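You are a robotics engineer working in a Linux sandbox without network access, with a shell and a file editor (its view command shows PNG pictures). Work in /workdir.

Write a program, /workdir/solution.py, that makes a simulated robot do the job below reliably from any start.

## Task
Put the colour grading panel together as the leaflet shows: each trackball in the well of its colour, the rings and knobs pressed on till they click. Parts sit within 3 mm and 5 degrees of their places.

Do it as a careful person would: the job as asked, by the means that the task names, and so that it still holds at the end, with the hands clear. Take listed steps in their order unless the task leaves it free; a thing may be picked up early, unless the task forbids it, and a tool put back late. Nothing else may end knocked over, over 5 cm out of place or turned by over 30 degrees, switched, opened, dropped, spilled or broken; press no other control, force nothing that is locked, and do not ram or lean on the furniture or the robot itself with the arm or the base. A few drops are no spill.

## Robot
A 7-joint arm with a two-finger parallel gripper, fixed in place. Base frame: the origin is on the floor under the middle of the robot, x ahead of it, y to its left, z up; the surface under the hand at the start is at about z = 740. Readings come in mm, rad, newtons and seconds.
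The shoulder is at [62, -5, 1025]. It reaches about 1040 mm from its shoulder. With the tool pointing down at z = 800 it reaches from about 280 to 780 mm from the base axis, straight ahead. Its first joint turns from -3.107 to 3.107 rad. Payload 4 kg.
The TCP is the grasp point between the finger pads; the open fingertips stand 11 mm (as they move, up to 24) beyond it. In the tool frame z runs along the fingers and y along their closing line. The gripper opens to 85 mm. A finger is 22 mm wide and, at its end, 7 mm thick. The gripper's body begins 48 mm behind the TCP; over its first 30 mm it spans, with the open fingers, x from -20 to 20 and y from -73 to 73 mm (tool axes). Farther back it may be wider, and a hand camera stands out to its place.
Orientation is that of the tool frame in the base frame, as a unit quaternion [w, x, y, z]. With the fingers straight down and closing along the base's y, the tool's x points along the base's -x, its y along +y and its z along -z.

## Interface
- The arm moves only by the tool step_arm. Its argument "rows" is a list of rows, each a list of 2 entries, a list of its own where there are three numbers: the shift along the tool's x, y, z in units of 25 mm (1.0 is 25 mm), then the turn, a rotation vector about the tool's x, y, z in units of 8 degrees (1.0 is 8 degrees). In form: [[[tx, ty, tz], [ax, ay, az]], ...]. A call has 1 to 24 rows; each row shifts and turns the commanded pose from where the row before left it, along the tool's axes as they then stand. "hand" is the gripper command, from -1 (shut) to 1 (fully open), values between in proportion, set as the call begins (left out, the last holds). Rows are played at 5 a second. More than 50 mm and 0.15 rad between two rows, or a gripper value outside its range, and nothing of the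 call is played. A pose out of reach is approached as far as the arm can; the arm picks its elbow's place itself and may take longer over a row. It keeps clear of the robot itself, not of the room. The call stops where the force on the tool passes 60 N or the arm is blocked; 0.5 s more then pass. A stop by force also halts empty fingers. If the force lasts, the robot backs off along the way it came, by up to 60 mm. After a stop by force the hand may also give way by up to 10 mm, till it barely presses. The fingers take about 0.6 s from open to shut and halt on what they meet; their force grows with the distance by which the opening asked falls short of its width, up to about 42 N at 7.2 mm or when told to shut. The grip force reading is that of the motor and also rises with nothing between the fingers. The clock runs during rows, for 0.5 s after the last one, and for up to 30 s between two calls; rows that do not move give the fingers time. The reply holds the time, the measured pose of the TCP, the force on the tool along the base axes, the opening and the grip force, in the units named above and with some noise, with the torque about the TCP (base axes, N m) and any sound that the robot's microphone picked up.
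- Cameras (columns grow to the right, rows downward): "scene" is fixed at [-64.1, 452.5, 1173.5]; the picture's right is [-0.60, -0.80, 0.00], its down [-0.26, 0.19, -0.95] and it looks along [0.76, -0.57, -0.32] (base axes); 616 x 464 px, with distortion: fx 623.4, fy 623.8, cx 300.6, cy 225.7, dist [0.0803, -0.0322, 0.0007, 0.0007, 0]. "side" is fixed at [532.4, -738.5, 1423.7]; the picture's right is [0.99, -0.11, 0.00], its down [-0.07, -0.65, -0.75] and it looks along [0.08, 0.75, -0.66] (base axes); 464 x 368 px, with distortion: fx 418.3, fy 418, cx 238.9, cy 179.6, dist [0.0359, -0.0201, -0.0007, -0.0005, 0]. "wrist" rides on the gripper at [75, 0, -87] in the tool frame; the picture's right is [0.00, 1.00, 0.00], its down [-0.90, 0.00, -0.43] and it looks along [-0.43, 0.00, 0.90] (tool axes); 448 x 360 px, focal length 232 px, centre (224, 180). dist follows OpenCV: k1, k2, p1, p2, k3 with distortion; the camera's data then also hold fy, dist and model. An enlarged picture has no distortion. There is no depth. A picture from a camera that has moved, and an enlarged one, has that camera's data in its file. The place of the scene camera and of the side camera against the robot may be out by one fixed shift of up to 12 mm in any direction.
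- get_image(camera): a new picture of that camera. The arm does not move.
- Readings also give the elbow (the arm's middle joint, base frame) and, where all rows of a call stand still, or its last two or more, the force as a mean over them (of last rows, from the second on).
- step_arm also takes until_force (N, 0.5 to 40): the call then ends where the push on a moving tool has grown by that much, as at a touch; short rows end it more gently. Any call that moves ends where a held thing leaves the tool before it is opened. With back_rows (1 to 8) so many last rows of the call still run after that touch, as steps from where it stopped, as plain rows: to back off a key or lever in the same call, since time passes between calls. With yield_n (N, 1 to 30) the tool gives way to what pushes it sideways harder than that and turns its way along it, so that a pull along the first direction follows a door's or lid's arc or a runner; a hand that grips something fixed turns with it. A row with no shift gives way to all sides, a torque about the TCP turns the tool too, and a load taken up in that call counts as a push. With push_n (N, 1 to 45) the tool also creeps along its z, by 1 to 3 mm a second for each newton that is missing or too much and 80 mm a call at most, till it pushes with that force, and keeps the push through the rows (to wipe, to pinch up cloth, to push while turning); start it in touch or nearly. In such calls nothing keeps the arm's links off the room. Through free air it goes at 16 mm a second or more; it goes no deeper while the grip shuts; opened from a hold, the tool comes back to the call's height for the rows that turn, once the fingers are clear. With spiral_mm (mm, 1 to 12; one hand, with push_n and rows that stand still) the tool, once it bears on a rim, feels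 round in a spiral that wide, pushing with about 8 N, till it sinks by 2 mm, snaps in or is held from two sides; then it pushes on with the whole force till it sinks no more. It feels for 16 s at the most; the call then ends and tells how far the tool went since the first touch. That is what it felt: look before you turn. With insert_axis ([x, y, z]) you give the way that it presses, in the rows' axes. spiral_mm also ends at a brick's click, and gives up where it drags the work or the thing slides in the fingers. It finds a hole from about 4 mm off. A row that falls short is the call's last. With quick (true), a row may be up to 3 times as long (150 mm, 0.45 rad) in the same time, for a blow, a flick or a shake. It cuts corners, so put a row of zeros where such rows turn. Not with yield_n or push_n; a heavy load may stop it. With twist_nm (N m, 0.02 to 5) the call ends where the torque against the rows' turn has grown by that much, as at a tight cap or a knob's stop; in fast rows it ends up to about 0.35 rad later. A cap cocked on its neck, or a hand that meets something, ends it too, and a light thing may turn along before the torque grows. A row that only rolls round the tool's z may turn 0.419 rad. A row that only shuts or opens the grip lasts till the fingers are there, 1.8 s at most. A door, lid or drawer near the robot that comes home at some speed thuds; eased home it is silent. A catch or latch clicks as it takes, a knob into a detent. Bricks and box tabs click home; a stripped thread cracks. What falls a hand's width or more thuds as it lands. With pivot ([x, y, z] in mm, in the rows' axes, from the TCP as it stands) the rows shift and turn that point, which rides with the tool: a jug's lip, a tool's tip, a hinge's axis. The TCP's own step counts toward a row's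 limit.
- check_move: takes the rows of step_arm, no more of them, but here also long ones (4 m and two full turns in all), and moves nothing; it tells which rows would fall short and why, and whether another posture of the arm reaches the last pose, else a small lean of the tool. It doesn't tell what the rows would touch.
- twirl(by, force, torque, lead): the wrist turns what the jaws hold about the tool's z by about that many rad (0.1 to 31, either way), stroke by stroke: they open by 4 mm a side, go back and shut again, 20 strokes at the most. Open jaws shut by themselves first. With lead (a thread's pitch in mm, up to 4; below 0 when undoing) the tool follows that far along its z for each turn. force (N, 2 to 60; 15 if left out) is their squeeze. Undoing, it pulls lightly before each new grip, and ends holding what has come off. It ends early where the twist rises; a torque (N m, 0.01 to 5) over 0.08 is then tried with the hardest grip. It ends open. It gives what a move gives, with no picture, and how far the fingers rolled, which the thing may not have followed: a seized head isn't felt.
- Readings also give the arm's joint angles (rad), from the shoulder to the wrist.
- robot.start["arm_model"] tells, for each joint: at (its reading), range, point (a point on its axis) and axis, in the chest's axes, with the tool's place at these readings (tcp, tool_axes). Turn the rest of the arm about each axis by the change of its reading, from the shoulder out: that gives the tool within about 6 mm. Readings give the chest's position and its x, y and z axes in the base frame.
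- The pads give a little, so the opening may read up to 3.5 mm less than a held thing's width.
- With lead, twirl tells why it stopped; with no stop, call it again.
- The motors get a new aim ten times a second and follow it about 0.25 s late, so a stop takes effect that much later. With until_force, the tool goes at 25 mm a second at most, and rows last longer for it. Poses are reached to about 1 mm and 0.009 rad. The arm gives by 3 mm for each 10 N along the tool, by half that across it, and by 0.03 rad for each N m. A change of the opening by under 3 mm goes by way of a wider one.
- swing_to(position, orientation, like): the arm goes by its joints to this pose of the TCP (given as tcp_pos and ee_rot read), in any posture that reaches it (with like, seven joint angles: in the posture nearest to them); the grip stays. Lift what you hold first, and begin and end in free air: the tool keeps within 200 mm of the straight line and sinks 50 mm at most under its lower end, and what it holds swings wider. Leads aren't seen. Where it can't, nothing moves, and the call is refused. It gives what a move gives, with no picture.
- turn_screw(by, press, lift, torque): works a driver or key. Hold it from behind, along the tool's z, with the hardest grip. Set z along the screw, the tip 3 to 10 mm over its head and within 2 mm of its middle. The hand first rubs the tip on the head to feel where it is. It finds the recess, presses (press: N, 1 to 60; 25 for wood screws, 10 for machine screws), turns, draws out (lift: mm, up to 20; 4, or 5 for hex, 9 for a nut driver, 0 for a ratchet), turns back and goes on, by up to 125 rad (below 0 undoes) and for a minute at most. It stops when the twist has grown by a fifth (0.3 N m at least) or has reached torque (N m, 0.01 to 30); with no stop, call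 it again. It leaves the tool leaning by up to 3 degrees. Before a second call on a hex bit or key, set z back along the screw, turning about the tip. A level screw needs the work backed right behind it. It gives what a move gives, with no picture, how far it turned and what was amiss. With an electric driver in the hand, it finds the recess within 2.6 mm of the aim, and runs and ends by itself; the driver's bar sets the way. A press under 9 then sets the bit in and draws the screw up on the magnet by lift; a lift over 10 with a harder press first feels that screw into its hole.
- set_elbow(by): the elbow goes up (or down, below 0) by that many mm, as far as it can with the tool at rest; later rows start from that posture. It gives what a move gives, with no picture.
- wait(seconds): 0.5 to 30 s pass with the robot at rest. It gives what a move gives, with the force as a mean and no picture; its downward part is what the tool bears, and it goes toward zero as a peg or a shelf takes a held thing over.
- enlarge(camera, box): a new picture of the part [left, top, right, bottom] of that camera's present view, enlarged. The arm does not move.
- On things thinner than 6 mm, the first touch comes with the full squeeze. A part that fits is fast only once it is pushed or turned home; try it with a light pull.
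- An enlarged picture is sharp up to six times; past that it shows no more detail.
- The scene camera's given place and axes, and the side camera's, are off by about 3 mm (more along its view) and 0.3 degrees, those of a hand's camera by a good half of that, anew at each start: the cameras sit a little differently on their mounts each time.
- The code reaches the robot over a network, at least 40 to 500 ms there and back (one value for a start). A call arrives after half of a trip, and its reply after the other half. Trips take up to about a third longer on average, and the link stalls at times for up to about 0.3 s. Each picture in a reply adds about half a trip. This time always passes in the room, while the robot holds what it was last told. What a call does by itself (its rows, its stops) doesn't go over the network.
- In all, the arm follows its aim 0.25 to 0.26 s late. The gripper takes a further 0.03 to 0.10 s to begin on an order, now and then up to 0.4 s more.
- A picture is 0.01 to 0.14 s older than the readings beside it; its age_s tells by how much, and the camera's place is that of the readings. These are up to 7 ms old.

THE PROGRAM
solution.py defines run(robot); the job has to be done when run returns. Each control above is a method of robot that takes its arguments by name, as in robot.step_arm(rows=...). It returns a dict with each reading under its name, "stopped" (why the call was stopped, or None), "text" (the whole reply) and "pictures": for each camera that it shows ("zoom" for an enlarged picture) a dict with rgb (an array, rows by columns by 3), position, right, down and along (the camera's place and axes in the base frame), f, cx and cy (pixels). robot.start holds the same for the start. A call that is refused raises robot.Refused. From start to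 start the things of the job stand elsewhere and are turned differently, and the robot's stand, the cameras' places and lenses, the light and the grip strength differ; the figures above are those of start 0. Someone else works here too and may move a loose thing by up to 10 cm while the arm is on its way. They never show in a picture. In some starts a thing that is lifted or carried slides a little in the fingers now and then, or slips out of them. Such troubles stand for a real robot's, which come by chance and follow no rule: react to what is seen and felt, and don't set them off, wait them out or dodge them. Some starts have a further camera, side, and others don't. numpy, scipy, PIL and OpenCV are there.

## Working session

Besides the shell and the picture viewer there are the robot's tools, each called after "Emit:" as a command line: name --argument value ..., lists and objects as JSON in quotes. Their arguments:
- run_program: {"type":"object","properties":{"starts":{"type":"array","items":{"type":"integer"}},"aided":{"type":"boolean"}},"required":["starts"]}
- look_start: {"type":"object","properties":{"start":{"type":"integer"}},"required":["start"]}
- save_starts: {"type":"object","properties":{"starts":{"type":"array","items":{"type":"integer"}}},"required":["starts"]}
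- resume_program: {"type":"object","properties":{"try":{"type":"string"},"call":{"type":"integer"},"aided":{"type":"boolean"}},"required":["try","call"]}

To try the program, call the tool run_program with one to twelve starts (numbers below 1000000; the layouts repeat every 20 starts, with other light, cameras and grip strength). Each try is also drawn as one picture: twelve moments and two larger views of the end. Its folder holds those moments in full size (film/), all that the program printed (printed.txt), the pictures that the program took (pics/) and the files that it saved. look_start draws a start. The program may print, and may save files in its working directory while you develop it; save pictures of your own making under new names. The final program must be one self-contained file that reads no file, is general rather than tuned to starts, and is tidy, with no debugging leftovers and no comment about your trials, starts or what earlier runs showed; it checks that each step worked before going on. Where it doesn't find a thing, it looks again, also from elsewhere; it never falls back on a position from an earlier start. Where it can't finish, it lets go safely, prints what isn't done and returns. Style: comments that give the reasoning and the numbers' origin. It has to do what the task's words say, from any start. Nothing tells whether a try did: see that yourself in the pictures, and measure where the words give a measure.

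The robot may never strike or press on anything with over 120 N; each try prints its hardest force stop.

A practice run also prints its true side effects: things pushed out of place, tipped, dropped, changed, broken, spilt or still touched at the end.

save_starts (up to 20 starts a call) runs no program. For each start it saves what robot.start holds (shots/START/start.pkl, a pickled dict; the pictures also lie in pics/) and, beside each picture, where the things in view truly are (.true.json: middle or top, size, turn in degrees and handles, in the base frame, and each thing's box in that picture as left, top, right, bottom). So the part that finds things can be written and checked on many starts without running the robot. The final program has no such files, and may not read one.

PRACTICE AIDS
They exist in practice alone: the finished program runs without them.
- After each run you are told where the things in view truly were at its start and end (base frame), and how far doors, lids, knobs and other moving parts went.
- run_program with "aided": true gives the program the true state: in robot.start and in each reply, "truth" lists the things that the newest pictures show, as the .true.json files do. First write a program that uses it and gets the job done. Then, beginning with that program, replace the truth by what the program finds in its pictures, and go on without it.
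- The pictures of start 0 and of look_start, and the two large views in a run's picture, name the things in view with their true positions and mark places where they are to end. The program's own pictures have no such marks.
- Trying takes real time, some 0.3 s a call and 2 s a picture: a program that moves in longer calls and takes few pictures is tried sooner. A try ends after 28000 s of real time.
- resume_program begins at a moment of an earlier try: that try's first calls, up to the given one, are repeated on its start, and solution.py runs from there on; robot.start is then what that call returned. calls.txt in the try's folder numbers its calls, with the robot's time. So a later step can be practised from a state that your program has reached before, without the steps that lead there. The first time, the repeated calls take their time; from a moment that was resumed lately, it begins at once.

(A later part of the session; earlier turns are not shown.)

```bash
cd /workdir && cat src/a_geom.py src/b_arm.py src/c_pic.py
```

```text
import itertools
from collections import namedtuple
from dataclasses import dataclass, field, replace
from functools import cached_property, lru_cache

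import cv2
import numpy as np
from scipy import ndimage
from scipy.spatial.transform import Rotation

UP = np.array([0.0, 0.0, 1.0])
COLOURS = ("red", "green", "blue")


# ---------------------------------------------------------------- geometry

def vec(*values):
    return np.array(values, float)


def unit(v):
    return v / np.maximum(np.linalg.norm(v, axis=-1, keepdims=True), 1e-9)


def turn(rotvec):
    return Rotation.from_rotvec(rotvec).as_matrix()


def turn_of(matrix):
    return Rotation.from_matrix(matrix).as_rotvec()


def about_z(degrees):
    return turn(np.multiply.outer(np.radians(degrees), UP))


def dot(a, b):
    return (a * b).sum(-1)


def length(v):
    return np.linalg.norm(v, axis=-1)


def angle(a, b):
    return np.degrees(np.arccos(np.clip(dot(unit(a), unit(b)), -1, 1)))


def wrap(degrees):
    return (degrees + 180) % 360 - 180


def heading(v):
    return np.degrees(np.arctan2(v[..., 1], v[..., 0]))


def tilt_to(axis):
    """The shortest rotation that takes the vertical to this axis, or to each of several."""
    across = unit(np.cross(UP, axis) + [1e-8, 0, 0])
    return turn(across * np.arccos(np.clip(axis[..., 2:], -1, 1)))


def frame(z, y):
    """Axes with this z, and their y as near to this one as can be."""
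    x = unit(np.cross(y, z))
    return np.stack([x, np.cross(z, x), z], 1)


def corner(a, b):
    """The distance from a solid's edge, given the distances from the two faces that meet there."""
    return np.hypot(np.maximum(a, 0), np.maximum(b, 0)) + np.minimum(np.maximum(a, b), 0)


def spokes(count):
    """Level unit vectors, evenly spread."""
    turns = np.arange(count) * 2 * np.pi / count
    return np.stack([np.cos(turns), np.sin(turns), np.zeros(count)], 1)


def attitude(yaw, lean=0.0):
    """Tool axes: fingers down, the camera toward `yaw`, the fingertips swung by `lean` that way."""
    return about_z(yaw) @ turn(vec(0, -np.radians(lean), 0)) @ np.diag([1.0, -1.0, -1.0])


def tip_reach(opening):
    """How far the fingertips stand beyond the TCP.

    The pads swing on 57 mm parallelogram links; the offsets make this 10.5 mm when open
    and 24.4 mm when shut, the range that the robot's description gives.
    """
    return np.sqrt(57.15 ** 2 - (opening / 2 - 4.9) ** 2) - 32.5


class Trouble(Exception):
    """A step did not go as planned; the caller may look again and retry."""


# ---------------------------------------------------------------- the arm

STILL = [[0, 0, 0], [0, 0, 0]]


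class Arm:
    """Moves in base coordinates. Rows add to the commanded pose, so that pose is tracked as `aim`."""

    def __init__(self, robot):
        self.robot, self.clicks = robot, 0
        self.read(robot.start)
        self.resume()
        model = robot.start["arm_model"]
        joints = np.array(model["point"])
        self.shoulder = joints[1] + robot.start["chest position"]
        self.upper = np.linalg.norm(joints[3] - joints[1])
        self.fore = np.linalg.norm(joints[5] - joints[3])
        self.hand = np.linalg.norm(model["tcp"] - joints[5])

    def read(self, reply):
        self.reply = reply
        self.pos = vec(*reply["tcp_pos"])
        self.axes = Rotation.from_quat(np.roll(reply["ee_rot"], -1)).as_matrix()
        self.opening = reply["gripper_width"]
        self.force = vec(*reply.get("mean force", reply["force"]))
        self.clicks += any(word in str(reply.get("heard")) for word in ("snap", "click"))

    def resume(self):
        """After a stop the robot goes on from where it is."""
        self.aim, self.aim_axes = self.pos.copy(), self.axes.copy()

    def bearing(self, point):
        return heading(point - self.shoulder)

    def ease(self, pos, axes):
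        """How far the elbow-up posture is inside its limits at this pose; below 0 it is outside.

        The unit is about 30 mm of stretch or 15 degrees of a wrist joint. The wrist is also kept
        from straightening, where joints 5 and 7 would spin and the elbow would wander.
        """
        arm = pos - self.hand * axes[..., 2] - self.shoulder
        span, side = length(arm), unit(np.cross(UP, arm))
        cosine = np.clip((self.fore ** 2 + span ** 2 - self.upper ** 2) / (2 * self.fore * span), -1, 1)[..., None]
        forearm = cosine * unit(arm) + np.sqrt(1 - cosine ** 2) * np.cross(side, unit(arm))
        hinge, bend = np.cross(forearm, axes[..., 2]), angle(forearm, axes[..., 2])
        return np.min([(self.upper + self.fore - 8 - span) / 30, (span - 258) / 30, (bend - 10) / 15, (112 - bend) / 15,
                       (110 - angle(hinge, side)) / 15, (155 - angle(hinge, -axes[..., 1])) / 15], 0)

    def swing(self, pos, axes):
        """Go to a pose in free air by the joints, ending elbow up with the wrist joints mid-range."""
        like = [float(np.radians(self.bearing(pos))), 0.5, 0, 1.4, 0, 1.2, 0]
        quat = np.roll(Rotation.from_matrix(axes).as_quat(), 1)
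        try:
            self.read(self.robot.swing_to(position=pos.tolist(), orientation=quat.tolist(), like=like))
        except self.robot.Refused as refusal:
            raise Trouble(f"the arm cannot swing there: {refusal}") from None
        self.resume()

    def _leg(self, start, end, step):
        """Poses from start to end. The yaw goes the way round that keeps joint 7 off its stop."""
        (p0, r0), (p1, r1) = start, end
        yaw0, yaw1 = (self.bearing(p) + wrap(heading(np.cross(UP, r[:, 1])) - self.bearing(p))
                      for p, r in (start, end))
        rest = turn_of(r0.T @ about_z(yaw0 - yaw1) @ r1)
        swept = np.radians(abs(yaw1 - yaw0)) + np.linalg.norm(rest)
        count = int(max(1, np.ceil(np.linalg.norm(p1 - p0) / step), np.ceil(swept / 0.14)))
        return [(p0 + t * (p1 - p0), about_z(t * (yaw1 - yaw0)) @ r0 @ turn(t * rest))
                for t in np.arange(1, count + 1) / count]

    def follow(self, *legs, rest=0, opening=None, **options):
        """Play legs of (position, axes, mm per row). Returns False if the arm stopped on the way."""
        poses = [(self.aim, self.aim_axes)]
        for pos, axes, step in legs:
            poses += self._leg(poses[-1], (pos, axes), step)
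        poses += [poses[-1]] * rest
        rows = [[(r0.T @ (p1 - p0) / 25).tolist(), (np.degrees(turn_of(r0.T @ r1)) / 8).tolist()]
                for (p0, r0), (p1, r1) in zip(poses, poses[1:])]
        if opening is not None:
            options["hand"] = float(np.clip(opening / 42.5 - 1, -1, 1))
        for first in range(0, len(rows), 24):
            self.read(self.robot.step_arm(rows=rows[first:first + 24], **options))
            if self.reply["stopped"] or "out of reach" in self.reply["text"]:
                self.resume()
                if "on the row's line" in str(self.reply["stopped"]):
                    (start, _), (end, self.aim_axes) = poses[0], poses[-1]
                    self.aim = start + unit(end - start) * dot(self.pos - start, unit(end - start))
                return False
        self.aim, self.aim_axes = poses[-1]
        if np.linalg.norm(poses[-1][0] - poses[0][0]) > 40:
            # The true commanded pose drifts from the tracked one. Friction errors average out
            # over long moves, so a share of what is left after each is put down to drift.
            self.aim = self.aim + 0.4 * (self.pos - self.aim)
            self.aim_axes = turn(0.5 * turn_of(self.axes @ self.aim_axes.T)) @ self.aim_axes
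        return True

    def shift(self, by, step, **options):
        return self.follow((self.aim + by, self.aim_axes, step), **options)

    def grip(self, opening):
        self.follow(rest=2, opening=opening)

    def lower(self, goal, point, heights, force):
        """Bring the tool's `point` down over `goal`, height by height. Returns False at a touch.

        Joint friction holds the tool up to 2 mm to one side, and to the same side for as long as it
        keeps sinking. So each stage takes out what the one before has left.
        """
        for height in heights:
            miss = goal + height * UP - self.pos - self.axes @ point
            if not self.shift(miss * [0.8, 0.8, 1], 5 if height >= 0 else 1.5, until_force=force):
                return False
        return True

    def settle(self, goal):
        """Nudge the TCP to within 0.8 mm of `goal`, unless something is in the way."""
        for _ in range(3):
            if length(goal - self.pos) < 0.8 or not self.shift(0.75 * (goal - self.pos), 3, until_force=4):
                return

    def feel(self, push):
        """Press down and feel round in a spiral till the held part sinks in."""
        self.read(self.robot.step_arm(rows=[STILL] * 3, push_n=push, spiral_mm=4,
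                                      insert_axis=(self.aim_axes.T @ -UP).tolist()))
        self.resume()


# ---------------------------------------------------------------- pictures

# A run of edge points of a model. `image` names what shows the edge best; `sign` is 1 where that
# image rises toward `outward`, -1 where it falls and 0 where it may do either (bare metal).
Stroke = namedtuple("Stroke", "image sign points outward along seen")


class Picture:
    """A picture with its camera. `fix` is a shift and a turn of the camera in its own axes."""

    def __init__(self, data, fix):
        self.data = data
        self.size = vec(*data["rgb"].shape[1::-1])
        self.given_axes = turn(turn_of(np.stack([data["right"], data["down"], data["along"]], 1)))
        self.hidden = np.zeros(data["rgb"].shape[:2], np.float32)
        self.fields = {}
        self.adjust(fix)

    def adjust(self, fix):
        self.eye = self.data["position"] + self.given_axes @ fix[:3]
        self.axes = self.given_axes @ turn(fix[3:])

    @cached_property
    def images(self):
        """Log colour, which turns light and shade into offsets, and what is derived from it.

        The 10 keeps the grain of black in check. A tint is the lead of one channel over both others.
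        """
        log = np.log(self.data["rgb"].astype(np.float32) + 10)
        log -= np.median((log - log.mean(2, keepdims=True))[::4, ::4], axis=(0, 1))
        tints = {name: log[..., i] - np.delete(log, i, 2).max(2) for i, name in enumerate(COLOURS)}
        return {"colour": log, "grey": log.mean(2), "vivid": log.max(2) - log.min(2), **tints}

    def project(self, points):
        seen = (points - self.eye) @ self.axes
        return self.data["f"] * seen[..., :2] / np.maximum(seen[..., 2:], 1.0) + [self.data["cx"], self.data["cy"]]

    def scale(self, point):
        """Pixels per mm at this point."""
        return self.data["f"] / max((point - self.eye) @ self.axes[:, 2], 1.0)

    def sample(self, image, pixels):
        grid = (pixels.reshape(-1, pixels.shape[-2], 2) - 0.5).astype(np.float32)
        values = cv2.remap(image, grid, None, cv2.INTER_LINEAR, borderMode=cv2.BORDER_REPLICATE)
        return values.reshape(pixels.shape[:-1] + image.shape[2:])

    def shows(self, pixels):
        inside = ((pixels > 2) & (pixels < self.size - 2)).all(-1)
        return inside & (self.sample(self.hidden, pixels) < 0.5)

    def hide(self, solids):
        """Mark what these convex solids, each given by points on it, cover."""
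        for points in solids:
            hull = cv2.convexHull(np.clip(self.project(points), -9000, 9000).astype(np.int32))
            cv2.fillConvexPoly(self.hidden, hull, 1.0)

    def flatten(self, name, grid):
        """An image as seen from straight above on a level grid of points, and where that is valid."""
        pixels = self.project(grid)
        coarse = np.linalg.norm(grid[0, 1] - grid[0, 0]) * self.scale(grid.mean((0, 1)))
        image = cv2.GaussianBlur(self.images[name], (0, 0), 0.4 * np.clip(coarse, 1, 8))
        return self.sample(image, pixels), self.shows(pixels)

    def normals(self, stroke):
        """The pixels of a stroke, and the unit normals there that point to its outward side."""
        pixels = self.project(stroke.points)
        normal = unit(self.project(stroke.points + 0.1 * stroke.along) - pixels)[..., ::-1] * [1, -1]
        side = dot(self.project(stroke.points + 0.1 * stroke.outward) - pixels, normal)
        return pixels, normal * np.where(side < 0, -1, 1)[..., None]

    def agreement(self, strokes, blur):
        """How well the picture's edges run along the strokes (1 at best), for one pose or many."""
        total = count = 0
        for stroke in strokes:
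            key = stroke.image, blur
            if key not in self.fields:
                self.fields[key] = directions(self.images[stroke.image], blur, FAINT[stroke.image] / blur)
            pixels, normal = self.normals(stroke)
            gx, gy, cos2, sin2 = np.moveaxis(self.sample(self.fields[key], pixels), -1, 0)
            nx, ny = np.moveaxis(normal, -1, 0)
            fit = stroke.sign * (gx * nx + gy * ny) if stroke.sign else cos2 * (nx**2 - ny**2) + 2 * sin2 * nx * ny
            # What is out of sight counts as a poor match, so that half a thing cannot win.
            total = total + (stroke.seen * np.where(self.shows(pixels), fit, 0.25)).sum(-1)
            count = count + stroke.seen.sum(-1)
        return total / np.maximum(count, 1)

    def edges(self, stroke, reach):
        """The strongest edge within `reach` px across the stroke: pixels, normals and weights."""
        pixels, normals = self.normals(stroke)
        steps = np.arange(-np.ceil(reach) - 1, np.ceil(reach) + 1.1, 0.5)
        lines = pixels[:, None] + steps[:, None] * normals[:, None]
        along = normals[:, None, ::-1] * [1, -1]
        values = sum(self.sample(self.images[stroke.image], lines + k * along) for k in (-1, 0, 1)) / 3
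        slope = ndimage.gaussian_filter1d(values.reshape(*lines.shape[:2], -1), 1.6, 1, 1, mode="nearest")
        slope = stroke.sign * slope.mean(2) if stroke.sign else np.sqrt((slope ** 2).mean(2))
        peak = (slope[:, 1:-1] > slope[:, :-2]) & (slope[:, 1:-1] >= slope[:, 2:])
        best = 1 + np.argmax(peak * slope[:, 1:-1] * np.exp(-0.5 * (steps[1:-1] / reach) ** 2), 1)
        low, mid, high = (slope[np.arange(len(best)), best + k] for k in (-1, 0, 1))
        offset = steps[best] + 0.25 * np.clip((high - low) / np.maximum(2 * mid - low - high, 1e-9), -1, 1)
        found = pixels + offset[:, None] * normals
        weight = np.clip(mid / FAINT[stroke.image] - 0.2, 0, 1) * peak.any(1)
        return found, normals, weight * stroke.seen * self.shows(found)


# The slope per pixel under which an edge counts as faint. Bare metal can all but match the board,
# so "colour" is set just over the grain; black plastic and paint always stand out well.
FAINT = {"colour": 0.012, "grey": 0.04, "vivid": 0.03, **dict.fromkeys(COLOURS, 0.04)}


def directions(image, blur, faint):
    """Per pixel the direction of the slope, and that direction doubled, which drops its sign."""
    smooth = cv2.GaussianBlur(image, (0, 0), blur).reshape(*image.shape[:2], -1)
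    gy, gx = np.gradient(smooth, axis=(0, 1))
    power = (gx ** 2 + gy ** 2).mean(2) + faint ** 2
    return np.stack([gx.mean(2) / np.sqrt(power), gy.mean(2) / np.sqrt(power),
                     (gx ** 2 - gy ** 2).mean(2) / power, (2 * gx * gy).mean(2) / power], -1).astype(np.float32)


def refine(pictures, outline, spread, reaches):
    """Fit a model to the edges near it. outline(x, picture) gives its strokes; x starts at zero.

    `spread` is how far each entry of x may plausibly go. Returns x and the share of the
    outline that then lies within a pixel of an edge.
    """
    def misses(x):
        return np.concatenate([dot(picture.project(stroke.points) - found, normals)
                               for picture, seen in zip(pictures, edges)
                               for stroke, (found, normals, _) in zip(outline(x, picture), seen)])

    x = np.zeros(len(spread))
    for reach in reaches:
        edges = [[picture.edges(stroke, reach) for stroke in outline(x, picture)] for picture in pictures]
        weights = np.concatenate([weight for seen in edges for _, _, weight in seen])
        miss = misses(x)
        slopes = np.stack([(misses(x + 1e-3 * step) - miss) / 1e-3 for step in np.diag(spread)], 1)
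        move = np.zeros(len(x))
        for width in reach * vec(1, 0.5, 0.3, 0.2, 0.2):
            trust = weights / (1 + ((miss + slopes @ move) / width) ** 2)
            move = -np.linalg.solve(slopes.T * trust @ slopes + np.eye(len(x)), slopes.T * trust @ miss + x / spread)
        x = x + move * spread
    shown = sum((stroke.seen & picture.shows(picture.project(stroke.points))).sum()
                for picture in pictures for stroke in outline(x, picture))
    return x, ((np.abs(misses(x)) < 1) & (weights > 0.2)).sum() / max(shown, 20)


def level_grid(centre, half, cell):
    """Points on a level square around `centre`; the first index runs along x, the second along y."""
    ticks = np.arange(-half, half + cell / 2, cell)
    return centre + np.stack([*np.meshgrid(ticks, ticks, indexing="ij"), np.zeros((len(ticks),) * 2)], -1)


def peaks(score, floor, apart, most):
    """Indices of the highest local maxima above `floor`, best first."""
    found = np.argwhere((score == ndimage.maximum_filter(score, apart)) & (score > floor))
    return [tuple(i) for i in sorted(found, key=lambda i: -score[tuple(i)])[:most]]
```

```bash
cd /workdir && cat src/d_panel.py src/e_part.py
```

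```text
# ---------------------------------------------------------------- the panel

# The kit's dimensions in mm, measured from pictures. The panel's frame has its origin in the middle
# of its top face, x from the wells toward the knob shafts and z up.
PANEL = vec(80, 135)
BOARD_MIDDLE, BOARD = vec(-45, 0), vec(140, 300)
BOARD_Z, TABLE_Z = -28.0, -39.0
WELLS = [vec(-30, y, 0) for y in (85, 0, -85)]
SHAFTS = [vec(42, y, 0) for y in (105, 35, -35, -105)]
BAR_X, BAR = -74.5, vec(3.3, 22.2)
LINE_X, LINE = 13.5, vec(0.6, 125)
COLLAR_TOP, SHAFT_TOP = 4.5, 12.0
TABLE_GUESS = 740.0


def rectangle(middle, half, pitch):
    """Points along the sides of a level rectangle, clear of its corners, and their outward normals."""
    points, outward = [], []
    for i, side in itertools.product((0, 1), (-1, 1)):
        normal, along = side * np.eye(3)[i], np.eye(3)[1 - i]
        for t in np.linspace(-0.85, 0.85, int(2 * half[1 - i] / pitch)):
            points.append(vec(*middle, 0) + half[i] * normal + t * half[1 - i] * along)
            outward.append(normal)
    return np.array(points), np.array(outward)


PANEL_EDGES = [("colour", 0, *rectangle((0, 0), PANEL, 4)), ("grey", -1, *rectangle((LINE_X, 0), LINE, 4))] + [
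    ("vivid", -1, *rectangle((BAR_X, well[1]), BAR, 2)) for well in WELLS]


@dataclass
class Panel:
    origin: np.ndarray
    yaw: float

    @cached_property
    def axes(self):
        return about_z(self.yaw)

    def world(self, local):
        return self.origin + local @ self.axes.T

    def local(self, world):
        return (world - self.origin) @ self.axes

    def moved(self, by):
        return Panel(self.origin + by[:3], self.yaw + by[3])

    def outline(self):
        return [Stroke(image, sign, self.world(points), outward @ self.axes.T,
                       np.cross(UP, outward) @ self.axes.T, np.ones(len(points), bool))
                for image, sign, points, outward in PANEL_EDGES]

    def colours(self, pictures):
        """Each well's colour, read from the bar in front of it."""
        tints = np.zeros((3, 3))
        for picture, (i, well) in itertools.product(pictures, enumerate(WELLS)):
            pixels = picture.project(self.world(vec(BAR_X, well[1], 0) + np.outer(np.arange(-18, 19), [0, 1, 0])))
            tints[i] += [picture.sample(picture.images[name], pixels) @ picture.shows(pixels) for name in COLOURS]
        order = max(itertools.permutations(range(3)), key=lambda order: tints[range(3), order].sum())
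        return [COLOURS[i] for i in order]


def spot_panel(picture):
    """Search a picture from above for the dark face with its three colour bars, at every yaw."""
    cell, height = 3.0, TABLE_GUESS - TABLE_Z
    ahead = picture.axes[:, 2]
    grid = level_grid(picture.eye + ahead * (height - picture.eye[2]) / ahead[2], 540, cell)
    vivid, shown = picture.flatten("vivid", grid)
    thin = np.ones((5, 5), np.uint8)
    stripes = np.minimum(cv2.morphologyEx(vivid, cv2.MORPH_TOPHAT, thin) / 0.3, 1) * shown
    light = picture.flatten("grey", grid)[0]
    best = (-np.inf, None)
    for yaw in range(0, 360, 3):
        x, y, _ = np.moveaxis(level_grid(vec(0, 0, 0), 174, cell) @ about_z(yaw), -1, 0)
        bars = (np.abs(x - BAR_X) < 4) & (np.abs(np.abs(np.abs(y) - 42.5) - 42.5) < BAR[1])
        gaps = (np.abs(x - BAR_X) < 4) & (np.abs(np.abs(y) - 42.5) < 12)
        beyond = np.maximum(np.abs(x) - PANEL[0], np.abs(y) - PANEL[1])
        inner, outer = (beyond < 0) & (beyond > -12), (beyond > 0) & (beyond < 12)
        colour, step = (cv2.filter2D(image, -1, np.float32(plus / plus.sum() - minus / minus.sum()))
                        for image, plus, minus in ((stripes, bars, gaps), (light, outer, inner)))
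        score = np.minimum(colour, 2 * step) + 0.3 * (colour + step)
        at = np.unravel_index(np.argmax(score), score.shape)
        if score[at] > best[0]:
            best = (score[at], Panel(grid[at], yaw))
    return best


def calibrate(panel, pictures):
    """Fit the panel's pose and the hand camera's mounting error together to views from all sides."""
    def outline(x, picture):
        picture.adjust(x[4:])
        return panel.moved(x).outline()

    x, support = refine(pictures, outline, vec(20, 20, 20, 5, 5, 5, 5, 0.01, 0.01, 0.01), (10, 6, 3, 2, 1.5))
    return panel.moved(x), x[4:], support


# ---------------------------------------------------------------- the parts

# Radius and half height, measured from pictures like the panel's dimensions.
SIZE = {"ball": (18.0, 18.0), "ring": (29.0, 6.75), "knob": (10.2, 8.5)}
RING_BORE = 17.1
SPOKES = spokes(40)


@dataclass(eq=False)
class Part:
    """A ball, ring or knob: its middle and its axis, which points to the face that ends on top.

    While a search runs, pos and axis hold many poses at once.
    """
    kind: str
    pos: np.ndarray
    axis: np.ndarray = field(default_factory=UP.copy)
    colour: str = ""
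    support: float = 0.0
    failures: int = 0
    studied: bool = False

    @property
    def name(self):
        return f"{self.colour} {self.kind}".strip()

    @property
    def tilt(self):
        return angle(self.axis, UP)

    @property
    def depth(self):
        """How far its lowest point lies under its middle."""
        radius, half = SIZE[self.kind]
        return radius if self.kind == "ball" else half * abs(self.axis[2]) + radius * np.hypot(*self.axis[:2])

    def moved(self, x, ways=np.eye(3)):
        """Shifted by x[:3] along the rows of `ways` and tipped by x[3:] radians."""
        tipped = turn(x[..., 3:] @ np.eye(3)[:2]) @ UP
        return replace(self, pos=self.pos + x[..., :3] @ ways, axis=tipped @ tilt_to(self.axis).T)

    def carried(self, pos, axes):
        """From the tool's frame into the base frame."""
        return replace(self, pos=pos + axes @ self.pos, axis=axes @ self.axis)

    def gap(self, points):
        """The distance of points from its surface, taking it as a solid ball or drum."""
        radius, half = SIZE[self.kind]
        if self.kind == "ball":
            return length(points - self.pos) - radius
        height = (points - self.pos) @ self.axis
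        return corner(length(points - self.pos - height[..., None] * self.axis) - radius, np.abs(height) - half)

    def skin(self):
        """Points over its surface."""
        radius, half = SIZE[self.kind]
        if self.kind == "ball":
            circles = [(radius * np.cos(t), radius * np.sin(t)) for t in np.linspace(-1.4, 1.4, 9)]
        else:
            circles = [(radius, -half), (radius, 2.0), (0.91 * radius, half), (0.7 * radius, 0.85 * half)]
        return self.pos + np.vstack([r * SPOKES + h * UP for r, h in circles]) @ tilt_to(self.axis).T

    def outline(self, eye):
        """The edges that a camera at `eye` sees of it."""
        pos = self.pos[..., None, :]
        if self.kind == "ball":
            back, radius = unit(eye - pos), SIZE["ball"][0]
            radial = SPOKES @ np.swapaxes(tilt_to(back[..., 0, :]), -1, -2)
            sine = radius / np.linalg.norm(eye - pos, axis=-1, keepdims=True)
            points = pos + radius * (sine * back + np.sqrt(1 - sine ** 2) * radial)
            return [Stroke("colour", 0, points, radial, np.cross(back, radial), np.ones(points.shape[:-1], bool))]

        axis = self.axis[..., None, :]
        radial = SPOKES @ np.swapaxes(tilt_to(self.axis), -1, -2)
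        along = np.cross(axis, radial)

        def circle(radius, height):
            """Its points, and how squarely the wall and the top face there are turned to the camera."""
            points = pos + radius * radial + height * axis
            back = unit(eye - points)
            return points, dot(radial, back), dot(axis, back)

        if self.kind == "ring":
            (bore, _, top), (rim, _, _), (band, wall, _), (foot, _, _) = (
                circle(*edge) for edge in ((RING_BORE, 5.3), (26.5, 6.6), (28.8, 2.3), (28.8, -6.2)))
            return [Stroke("colour", 0, points, radial, along, seen)
                    for points, seen in ((bore, top > 0), (rim, top > 0), (band, wall + 0.5 * top > 0.1),
                                         (foot, wall > 0.15))]

        # Of the black body only the silhouette shows: an edge of which just one face is seen.
        (cap, _, top), (shoulder, wall, _), (foot, low_wall, base), (bore, _, _) = (
            circle(*edge) for edge in ((7.85, 8.6), (10.0, 7.3), (10.4, -8.5), (3.2, -8.5)))
        back = eye - pos - dot(eye - pos, axis)[..., None] * axis
        sine = np.minimum(10.2 / np.linalg.norm(back, axis=-1, keepdims=True), 1)
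        sides, heights = np.repeat([[-1], [1]], 8, 0), np.tile(np.linspace(-7, 6, 8), 2)[:, None]
        flank = sine * unit(back) + sides * np.sqrt(1 - sine ** 2) * np.cross(axis, unit(back))
        steep = np.broadcast_to(sine[..., 0] < 0.3, flank.shape[:-1])
        return [Stroke("grey", -1, cap, radial, along, top > 0.2),
                Stroke("grey", 1, bore, radial, along, base < -0.3),
                Stroke("grey", 1, shoulder, radial + axis, along, (top > 0) != (wall > 0)),
                Stroke("grey", 1, foot, radial - axis, along, (base < 0) != (low_wall > 0)),
                Stroke("grey", 1, pos + 10.2 * flank + heights * axis, flank, axis + 0 * flank, steep)]


def search(picture, part, spread, seed=0):
    """A cross-entropy search for the pose that the picture agrees with best.

    `spread` gives the doubt in mm across and along the view, and in radians of tilt.
    """
    ray = unit(part.pos - picture.eye)
    ways = tilt_to(ray).T
    random = np.random.default_rng(seed)
    scale = vec(*spread)[[0, 0, 1, 2, 2]]
    mean, cover = np.zeros(5), np.eye(5)
    coarse = float(np.clip(np.round(0.5 * spread[0] * picture.scale(part.pos)), 2, 4))
    for blur in (coarse, coarse, coarse, 1.5, 1.5, 1.5):
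        tries = random.multivariate_normal(mean, cover, 200)
        score = picture.agreement(part.moved(tries * scale, ways).outline(picture.eye), blur)
        best = tries[np.argsort(-score)[:16]]
        mean, cover = best.mean(0), 0.8 * np.cov(best.T) + 0.2 * cover
    return replace(part.moved(best[0] * scale, ways), support=score.max())


def sharpen(pictures, part, spread):
    """The pose fitted to the edges themselves; `spread` is the doubt along x, y, z and in tilt."""
    x, support = refine(pictures, lambda x, picture: part.moved(x).outline(picture.eye),
                        vec(*spread, spread[-1]), (4, 2.5, 1.5))
    return replace(part.moved(x), support=support)


def locate(pictures, guess, panel, doubt):
    """Measure a loose part that lies within about `doubt` mm of `guess` in the first picture."""
    if guess.kind == "knob":
        axes = [UP, UP, -UP, *spokes(8)]
    elif guess.kind == "ring":
        # A ring that hangs over the board's edge slopes away from it by 13 degrees or more.
        away = panel.local(guess.pos)[:2] - BOARD_MIDDLE
        slopes = [unit(UP + 0.3 * np.sign(away[i]) * panel.axes[:, i]) for i in (0, 1) if abs(away[i]) > BOARD[i] - 15]
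        axes = [guess.axis, UP, *slopes, *slopes]
    else:
        axes = [UP, UP]
    tried = [search(pictures[0], replace(guess, axis=axis), (doubt, 5, 0.1), seed) for seed, axis in enumerate(axes)]
    fitted = []
    for part in sorted(tried, key=lambda part: -part.support)[:4]:
        part = sharpen(pictures, part, (5, 5, 5, 0.3))
        # A pose that rests on nothing known needs a close view, and a sharper rim than a glossy ball's.
        close = pictures[0].scale(part.pos) > 2.5 and part.kind != "ball"
        fitted += [replace(part, support=part.support - (0.2 if close else 1)), *rested(pictures, part, panel)]
    for part in fitted:
        agreement = np.mean([picture.agreement(part.outline(picture.eye), 1.5) for picture in pictures])
        part.support = (part.support + agreement) / 2
    return max(fitted, key=lambda part: part.support)


def rested(pictures, part, panel):
    """One view tells distance and tilt poorly: refit the part on each face that it could rest on."""
    flat = unit(part.axis * [1, 1, 0]) if part.kind == "knob" and abs(part.axis[2]) < 0.7 else UP * np.sign(part.axis[2])
    poses = [replace(part, axis=flat)] + [part] * int(part.kind != "ball" and angle(part.axis, flat) > 6)
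    ray = part.pos - pictures[0].eye
    for pose, level in itertools.product(poses, (TABLE_Z, BOARD_Z, 0.0)):
        pos = part.pos + ray * (panel.origin[2] + level + pose.depth - part.pos[2]) / ray[2]
        xy = panel.local(pos)[:2]
        off_board, off_panel = (np.abs(xy - BOARD_MIDDLE) - BOARD).max(), (np.abs(xy) - PANEL).max()
        # What lies flat beside the board or the panel keeps most of its radius away from the edge.
        radius, tilted = SIZE[part.kind][0], pose is part
        beside = -10 if tilted else 0.7 * radius
        if {TABLE_Z: off_board > beside, BOARD_Z: off_board < 3 and off_panel > beside, 0.0: off_panel < 3}[level]:
            fitted = sharpen(pictures, replace(pose, pos=pos), (3, 3, 1e-3, 1e-5))
            # A tilt is unlikely unless the board's edge props the part up.
            fitted.support -= 0.2 * (tilted and not (level == TABLE_Z and off_board < radius))
            yield fitted


def disc(inner, outer):
    """A filter that takes the mean over a ring, for a grid of 1 mm."""
    radius = np.linalg.norm(level_grid(vec(0, 0, 0), 32, 1), axis=-1)
    inside = (radius >= inner) & (radius <= outer)
    return np.float32(inside / inside.sum())


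def hints(picture, kind, colour, height):
    """Places at this height where simple filters on the flattened picture suggest such a part."""
    rays = unit(np.array([picture.axes @ vec(u - picture.data["cx"], v - picture.data["cy"], picture.data["f"])
                          for u, v in itertools.product((0, picture.size[0]), (0, picture.size[1]))]))
    corners = (picture.eye + rays * (picture.eye[2] - height) / np.maximum(-rays[:, 2:], 0.5))[:, :2]
    grid = level_grid(vec(*(corners.min(0) + corners.max(0)) / 2, height), np.ptp(corners, axis=0).max() // 2, 1)
    flat, shown = picture.flatten({"ball": colour, "ring": "colour", "knob": "grey"}[kind], grid)
    x, y, _ = np.moveaxis(unit(level_grid(vec(0, 0, 0), 32, 1)), -1, 0)

    def mean(image, weights):
        return cv2.filter2D(np.float32(image * shown), -1, np.float32(weights))

    if kind == "ball":
        score = mean(np.clip(flat / 0.4, 0, 1), disc(0, 15) - disc(23, 30))
    elif kind == "ring":
        # Edges that run round a common middle, at the bore's radius and at the rim's.
        _, _, cos2, sin2 = np.moveaxis(directions(flat, 1.2, FAINT["colour"]), -1, 0)
        bore, rim = (mean(cos2, band * (y * y - x * x)) + mean(sin2, band * 2 * x * y)
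                     for band in (disc(15.5, 18.5), disc(25.5, 30)))
        score = 1.3 * np.sqrt(np.maximum(bore, 0) * np.maximum(rim, 0))
    else:
        # Something small and dark, with the picture getting lighter all round it.
        dark = cv2.morphologyEx(flat, cv2.MORPH_BLACKHAT, np.uint8(disc(0, 16) > 0))
        gy, gx, _, _ = np.moveaxis(directions(flat, 1.0, FAINT["grey"]), -1, 0)
        lighter = mean(gx, disc(10, 13) * x) + mean(gy, disc(10, 13) * y)
        score = np.sqrt(np.maximum(lighter, 0) * np.maximum(mean(np.minimum(dark / 0.4, 1), disc(8, 10.5)), 0))
    return [Part(kind, grid[at], colour=colour, support=score[at]) for at in peaks(score * shown, 0.5, 21, 8)]


# The support from which a fit counts as that part. Wells, print and the robot's base reach less.
CONVINCING = {"ball": 0.3, "ring": 0.56, "knob": 0.68}


def recognise(pictures, panel, kind, colour, most, others, level=BOARD_Z):
    """Up to `most` such parts in these pictures, on the panel (level 0) or round it, besides `others`."""
    candidates = [(hint, picture) for picture in pictures
                  for hint in hints(picture, kind, colour, panel.origin[2] + level + 10)
                  if (np.abs(panel.local(hint.pos)[:2]) < PANEL).all() == (level == 0)]
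    found, tried = [], []
    for hint, picture in sorted(candidates, key=lambda candidate: -candidate[0].support):
        if sum(part.support > CONVINCING[kind] + 0.1 for part in found) == most or len(tried) == most + 6:
            break
        if any(length((hint.pos - part.pos)[:2]) < (8 if part in tried else 17) for part in others + found + tried):
            continue
        tried.append(hint)
        views = [picture] + [other for other in pictures if other is not picture
                             and other.shows(other.project(hint.skin())).all()]
        part = locate(views[:3], hint, panel, 3.5)
        if part.support > CONVINCING[kind] and all(length(part.pos - other.pos) > 12 for other in others + found):
            found.append(part)
    return sorted(found, key=lambda part: -part.support)[:most]
```

```bash
cd /workdir && cat src/f_plan.py src/g_eye.py
```

```text
# ---------------------------------------------------------------- room for the hand

# The board's fittings in the panel's frame: two handles of 7 mm rod, and three low wooden ball rests.
HANDLE_Y, HANDLE_HALF, HANDLE_Z, ROD = 288.0, 40.0, -2.3, 3.5
RESTS = [vec(x, 205, BOARD_Z) for x in (-120, -45, 30)]
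# The leaflet stands behind the board and leans back. Its foot is not measured, so the hand keeps out
# of the wedge that begins a little behind the board as far as the job allows.
LEAFLET_X, LEAFLET_LEAN = 120.0, 0.45
# Seated balls, 23 mm over the panel, are the tallest things to pass.
OVERHEAD = 33.0


def finger_boxes(opening):
    """Pad tip, pad and linkage of both fingers: opposite corners in the tool's frame, and a grid pitch."""
    gap, tip = opening / 2, tip_reach(opening)
    return [(vec(-wide, side * gap, back), vec(wide, side * (gap + thick), front), pitch) for side in (-1, 1)
            for wide, thick, back, front, pitch in ((11, 7, tip - 10, tip, 3.7), (11, 13, tip - 37, tip - 10, 7),
                                                    (19, 30, -48, tip - 37, 13))]


@lru_cache(None)
def hand_points(opening):
    """Points over the fingers, the gripper's body, the wrist behind it and the camera."""
    boxes = finger_boxes(opening) + [(vec(-20, -73, -78), vec(20, 73, -48), 20),
                                     (vec(-42, -45, -260), vec(42, 45, -78), 30),
                                     (vec(55, -46, -110), vec(95, 46, -72), 20)]
    return np.array([point for low, high, pitch in boxes for point in itertools.product(
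        *(np.linspace(a, b, 1 + int(np.ceil(abs(b - a) / pitch))) for a, b in zip(low, high)))])


class Room:
    """The panel, the board and the parts on them, as things to keep clear of."""

    def __init__(self, panel, parts):
        self.panel, self.parts = panel, parts

    def handle_gap(self, points):
        x, y, z = np.moveaxis(self.panel.local(points), -1, 0)
        along, across, over = np.abs(x - BOARD_MIDDLE[0]) - HANDLE_HALF, np.abs(y) - HANDLE_Y, z - HANDLE_Z
        return np.hypot(corner(along, over), across) - ROD

    def gap(self, points):
        """Each point's distance from the nearest thing. Height counts double, as it is known better."""
        local = self.panel.local(points)
        gaps = np.full(points.shape[:-1], 30.0)
        low = local[..., 2] < OVERHEAD
        near, xy, z = points[low], local[low][:, :2], local[low][:, 2]

        def nearest(places):
            return np.min([length(xy - place[:2]) for place in places], 0)

        stumps = [(corner(*(np.abs(xy - BOARD_MIDDLE) - BOARD).T), BOARD_Z), (corner(*(np.abs(xy) - PANEL).T), 0),
                  (nearest(WELLS) - 21.5, COLLAR_TOP), (nearest(SHAFTS) - 7, 3), (nearest(SHAFTS) - 3, SHAFT_TOP),
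                  (np.abs(nearest(RESTS) - 15.5) - 2.3, BOARD_Z + 4)]
        gaps[low] = np.min([2 * (z - TABLE_Z), self.handle_gap(near), *(part.gap(near) for part in self.parts),
                            *(corner(out, 2 * (z - top)) for out, top in stumps)], 0)
        return gaps

    def in_leaflet(self, points):
        x, _, z = np.moveaxis(self.panel.local(points), -1, 0)
        return np.maximum(x - LEAFLET_X - LEAFLET_LEAN * (z - TABLE_Z), 0)

    def threaded(self, part):
        """Whether a handle's post goes through this ring. The handles are closed, so it cannot come off."""
        feet = self.panel.world(np.array([[BOARD_MIDDLE[0] + x * HANDLE_HALF, y * HANDLE_Y, 0]
                                          for x, y in itertools.product((-1, 1), repeat=2)]))
        return part.kind == "ring" and length((feet - part.pos)[:, :2]).min() < RING_BORE

    def way_out(self, part):
        """The level slide that takes a part from under a handle, so that it can be lifted."""
        skin, heights = part.skin(), np.outer(np.arange(0, 40, 3), UP)[:, None]
        if self.handle_gap(skin + heights).min() > 2.5:
            return np.zeros(3)

        def cost(slide):
            scrape = self.gap(skin + UP + np.outer(np.arange(3, length(slide) + 1, 3), unit(slide))[:, None]).min()
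            lift = self.handle_gap(skin + slide + heights).min()
            return 0.05 * length(slide) + 2 * max(5 - lift, 0) + 2 * max(2 - scrape, 0)

        return min((reach * way for reach in range(6, 60, 3) for way in spokes(12) @ self.panel.axes.T), key=cost)

    def free_spots(self, near):
        """Places on the board with room to set a part down and grip it anew, the best first."""
        spots = self.panel.world(level_grid(vec(*BOARD_MIDDLE, BOARD_Z), 270, 18).reshape(-1, 3))
        spots = spots[(np.abs(self.panel.local(spots)[:, :2] - BOARD_MIDDLE) < BOARD - 38).all(1)]
        around = np.vstack([radius * spokes(24) for radius in (0, 12, 24, 36, 48, 60)]) + 3 * UP
        blocked = self.gap(spots[:, None] + around) < 3
        score = np.where(blocked, length(around), 70).min(1) - 0.04 * length(spots - near)
        chosen = []
        for spot in spots[np.argsort(-score)][:40]:
            if all(length(spot - other) > 70 for other in chosen):
                chosen.append(spot)
        return chosen[:3]


# ---------------------------------------------------------------- grips

# `held` is the part in the tool's frame; `slack` is the room left at each side of it when open.
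Grip = namedtuple("Grip", "cost held slack")
Stance = namedtuple("Stance", "cost pos axes")
IMPOSSIBLE = Stance(np.inf, None, None)


def grips(kind, leans):
    """Ways to hold a part across its diameter, the surest first."""
    tip = tip_reach(2 * SIZE[kind][0])
    # The pads meet a drum along a line: the knurled band of a ring, the whole wall of a knob.
    # How much of that line lies well inside the pads tells how sure the grip is.
    wall, wanted = {"ball": ((0, 0), 0), "ring": ((-6.2, 2.3), 4.3), "knob": ((-8.5, 7.3), 10.5)}[kind]
    depths = {"ball": (8.5, 6), "ring": (3.75, 2.5, 1.25, 0), "knob": (7, 5, 3.5, 2, 0.5)}[kind]
    found = []
    for lean, aside, depth, slack in itertools.product(leans, (0, -3, 3, -6, 6), depths, (7, 4)):
        held = Part(kind, vec(aside, 0, tip - depth), attitude(0, lean).T @ UP)
        line = held.pos + np.outer(np.linspace(*wall, 30), held.axis)
        inside = np.minimum(11 - np.abs(line[:, 0]), tip - line[:, 2])
        if kind == "ball":
            hold = inside.min() / max(depths)
        else:
            hold = min(np.ptp(wall) * np.clip((inside - 0.5) / 2.5, 0, 1).mean() / wanted, 1)
        if hold > 0.45:
            found.append(Grip(4 * (1 - hold) + 0.02 * min(abs(lean), 40) + 0.05 * abs(aside) + 0.2 * (7 - slack),
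                              held, slack))
    return sorted(found, key=lambda grip: grip.cost)


def stance(arm, room, grip, goal, slide=np.zeros(3), budget=np.inf):
    """The best tool pose that has the held part at `goal`. Parts are round, so any spin will do."""
    level = np.cross(UP, goal.axis) if 1 < goal.tilt < 179 else room.panel.axes[:, 1]
    axes = frame(goal.axis, level) @ about_z(np.arange(0, 360, 10)) @ frame(grip.held.axis, vec(0, 1, 0)).T
    pos = goal.pos - axes @ grip.held.pos
    over = pos + slide + UP * max(room.panel.origin[2] + OVERHEAD + goal.depth - goal.pos[2], 0)
    ease = np.minimum(arm.ease(pos, axes), arm.ease(over, axes))
    swivel = np.abs(wrap(heading(np.cross(UP, axes[..., 1])) - arm.bearing(goal.pos)))
    cost = np.where(ease > 0.05, 2.5 * np.maximum(0.7 - ease, 0) + 0.004 * swivel + 0.08 * np.maximum(swivel - 110, 0), np.inf)

    width = 2 * SIZE[goal.kind][0]
    shut, opened = hand_points(width), hand_points(width + 2 * grip.slack)
    paths = [(shut, np.zeros(3))] + [(opened, height * UP) for height in (0, 6, 13, 22)]
    if slide.any():
        paths += [(shut, share * slide + height * UP) for share, height in ((0.3, 0), (0.6, 0), (1, 0), (1, 9), (1, 20))]
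    gap = np.full(len(pos), np.inf)
    for points, offset in paths:
        live = np.flatnonzero(cost + crowding(gap) < budget)
        if not live.size:
            return IMPOSSIBLE
        hand = pos[live, None] + offset + points @ np.swapaxes(axes[live], 1, 2)
        gap[live] = np.minimum(gap[live], room.gap(hand).min(1))
        if points is shut and not offset.any():
            cost[live] += 0.05 * room.in_leaflet(hand).max(1)
    cost = cost + crowding(gap)
    best = np.argmin(cost)
    return Stance(cost[best], pos[best], axes[best]) if cost[best] < budget else IMPOSSIBLE


def crowding(gap):
    """The cost of little room. The tool's place is good to about 1.5 mm; 6 mm is ample."""
    return np.where(gap > 1, 0.25 * np.maximum(6 - gap, 0) ** 2, np.inf)


Plan = namedtuple("Plan", "cost grip pick slide goal")


def plan_move(arm, room, part, goals, leans):
    """The cheapest grip that serves both to pick the part up and to put it at one of the goals."""
    slide = room.way_out(part)
    best = Plan(25.0, None, None, None, None)
    for grip in grips(part.kind, leans):
        if grip.cost >= best.cost:
            break
        pick = stance(arm, room, grip, part, slide, best.cost - grip.cost)
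        for extra, goal in goals if np.isfinite(pick.cost) else []:
            so_far = grip.cost + pick.cost + extra
            cost = so_far + stance(arm, room, grip._replace(slack=4), goal, budget=best.cost - so_far).cost
            if cost < best.cost:
                best = Plan(cost, grip, pick, slide, goal)
    return best


def plan_for(arm, room, part, place):
    """Take the part straight to its place if that is sound; else to a spot where it lies better."""
    gentle = (0, 10, -10, 20, -20, 30, 40)
    direct = plan_move(arm, room, part, [(0, place)], gentle[:6]) if part.tilt < 50 else None
    if direct and direct.cost < 5:
        return direct

    def at(spot, axis):
        goal = replace(part, axis=axis)
        return replace(goal, pos=spot + goal.depth * UP)

    spots = room.free_spots(part.pos)
    outward = [unit((spot - arm.shoulder) * [1, 1, 0]) for spot in spots]
    if part.tilt < 50:
        staged = plan_move(arm, room, part, [(0.2 * i, at(spot, UP)) for i, spot in enumerate(spots)], gentle)
        return direct if direct.cost < staged.cost + 3 and direct.grip else staged
    # A knob let go within 50 degrees of upright falls onto its base; 20 degrees leaves a wide margin.
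    steep = (45, -45, 55, -55, 65, -65, 80)
    upright = [(0.2 * i + 0.03 * abs(tilt), at(spot, unit(UP + np.tan(np.radians(tilt)) * way)))
               for i, (spot, way) in enumerate(zip(spots, outward)) for tilt in (0, 20, -20)]
    righted = plan_move(arm, room, part, upright, steep)
    if righted.cost < 10:
        return righted
    # Laid down with its cap away from the robot, a knob is easy to stand up at the next go.
    laid = plan_move(arm, room, part, [(0, at(spot, way)) for spot, way in zip(spots, outward)],
                     (90, -90, 110, -110, 135, -135, 160, -160))
    return min(righted, laid, key=lambda plan: plan.cost)


# ---------------------------------------------------------------- looking

class Eye:
    """The hand camera: where to put it, and what to enlarge."""

    def __init__(self, robot, arm):
        self.robot, self.arm, self.fix = robot, arm, np.zeros(6)
        self.first = Picture(robot.start["pictures"]["wrist"], self.fix)
        self.place = arm.axes.T @ (self.first.eye - arm.pos)
        self.axes = arm.axes.T @ self.first.axes

    def pose(self, point, distance, yaw, lean):
        """A tool pose in easy reach, near this yaw and lean, that has `point` in view past the fingers."""
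        ray = vec(-np.sin(0.2), 0, np.cos(0.2))
        poses = [(point - axes @ (distance * ray + self.place), axes, abs(dy) / 2 + abs(other - lean))
                 for dy in (0, -25, 25) for other in range(-30, 46, 5) for axes in [attitude(yaw + dy, other)]]
        return max(poses, key=lambda pose: 100 * min(self.arm.ease(*pose[:2]), 0.7) - pose[2])[:2]

    def picture(self, point, half):
        """An enlarged picture that shows at least `half` mm round `point`."""
        arm, data, size = self.arm, self.first.data, self.first.size
        seen = (point - arm.pos - arm.axes @ self.place) @ arm.axes @ self.axes
        # The enlargement is sharp up to six times, so the box spans a sixth of the picture at least.
        box = np.round(size / 2 * np.clip(2 * half * data["f"] / seen[2] / size[1], 1 / 6, 1))
        middle = np.round(np.clip(data["f"] * seen[:2] / seen[2] + [data["cx"], data["cy"]], box, size - box))
        reply = self.robot.enlarge(camera="wrist", box=[int(v) for v in (*(middle - box), *(middle + box))])
        picture = Picture(reply["pictures"]["zoom"], self.fix)
        picture.hide([arm.pos + np.array(list(itertools.product(*zip(low, high)))) @ arm.axes.T
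                      for low, high, _ in finger_boxes(arm.opening + 1)])
        return picture
```

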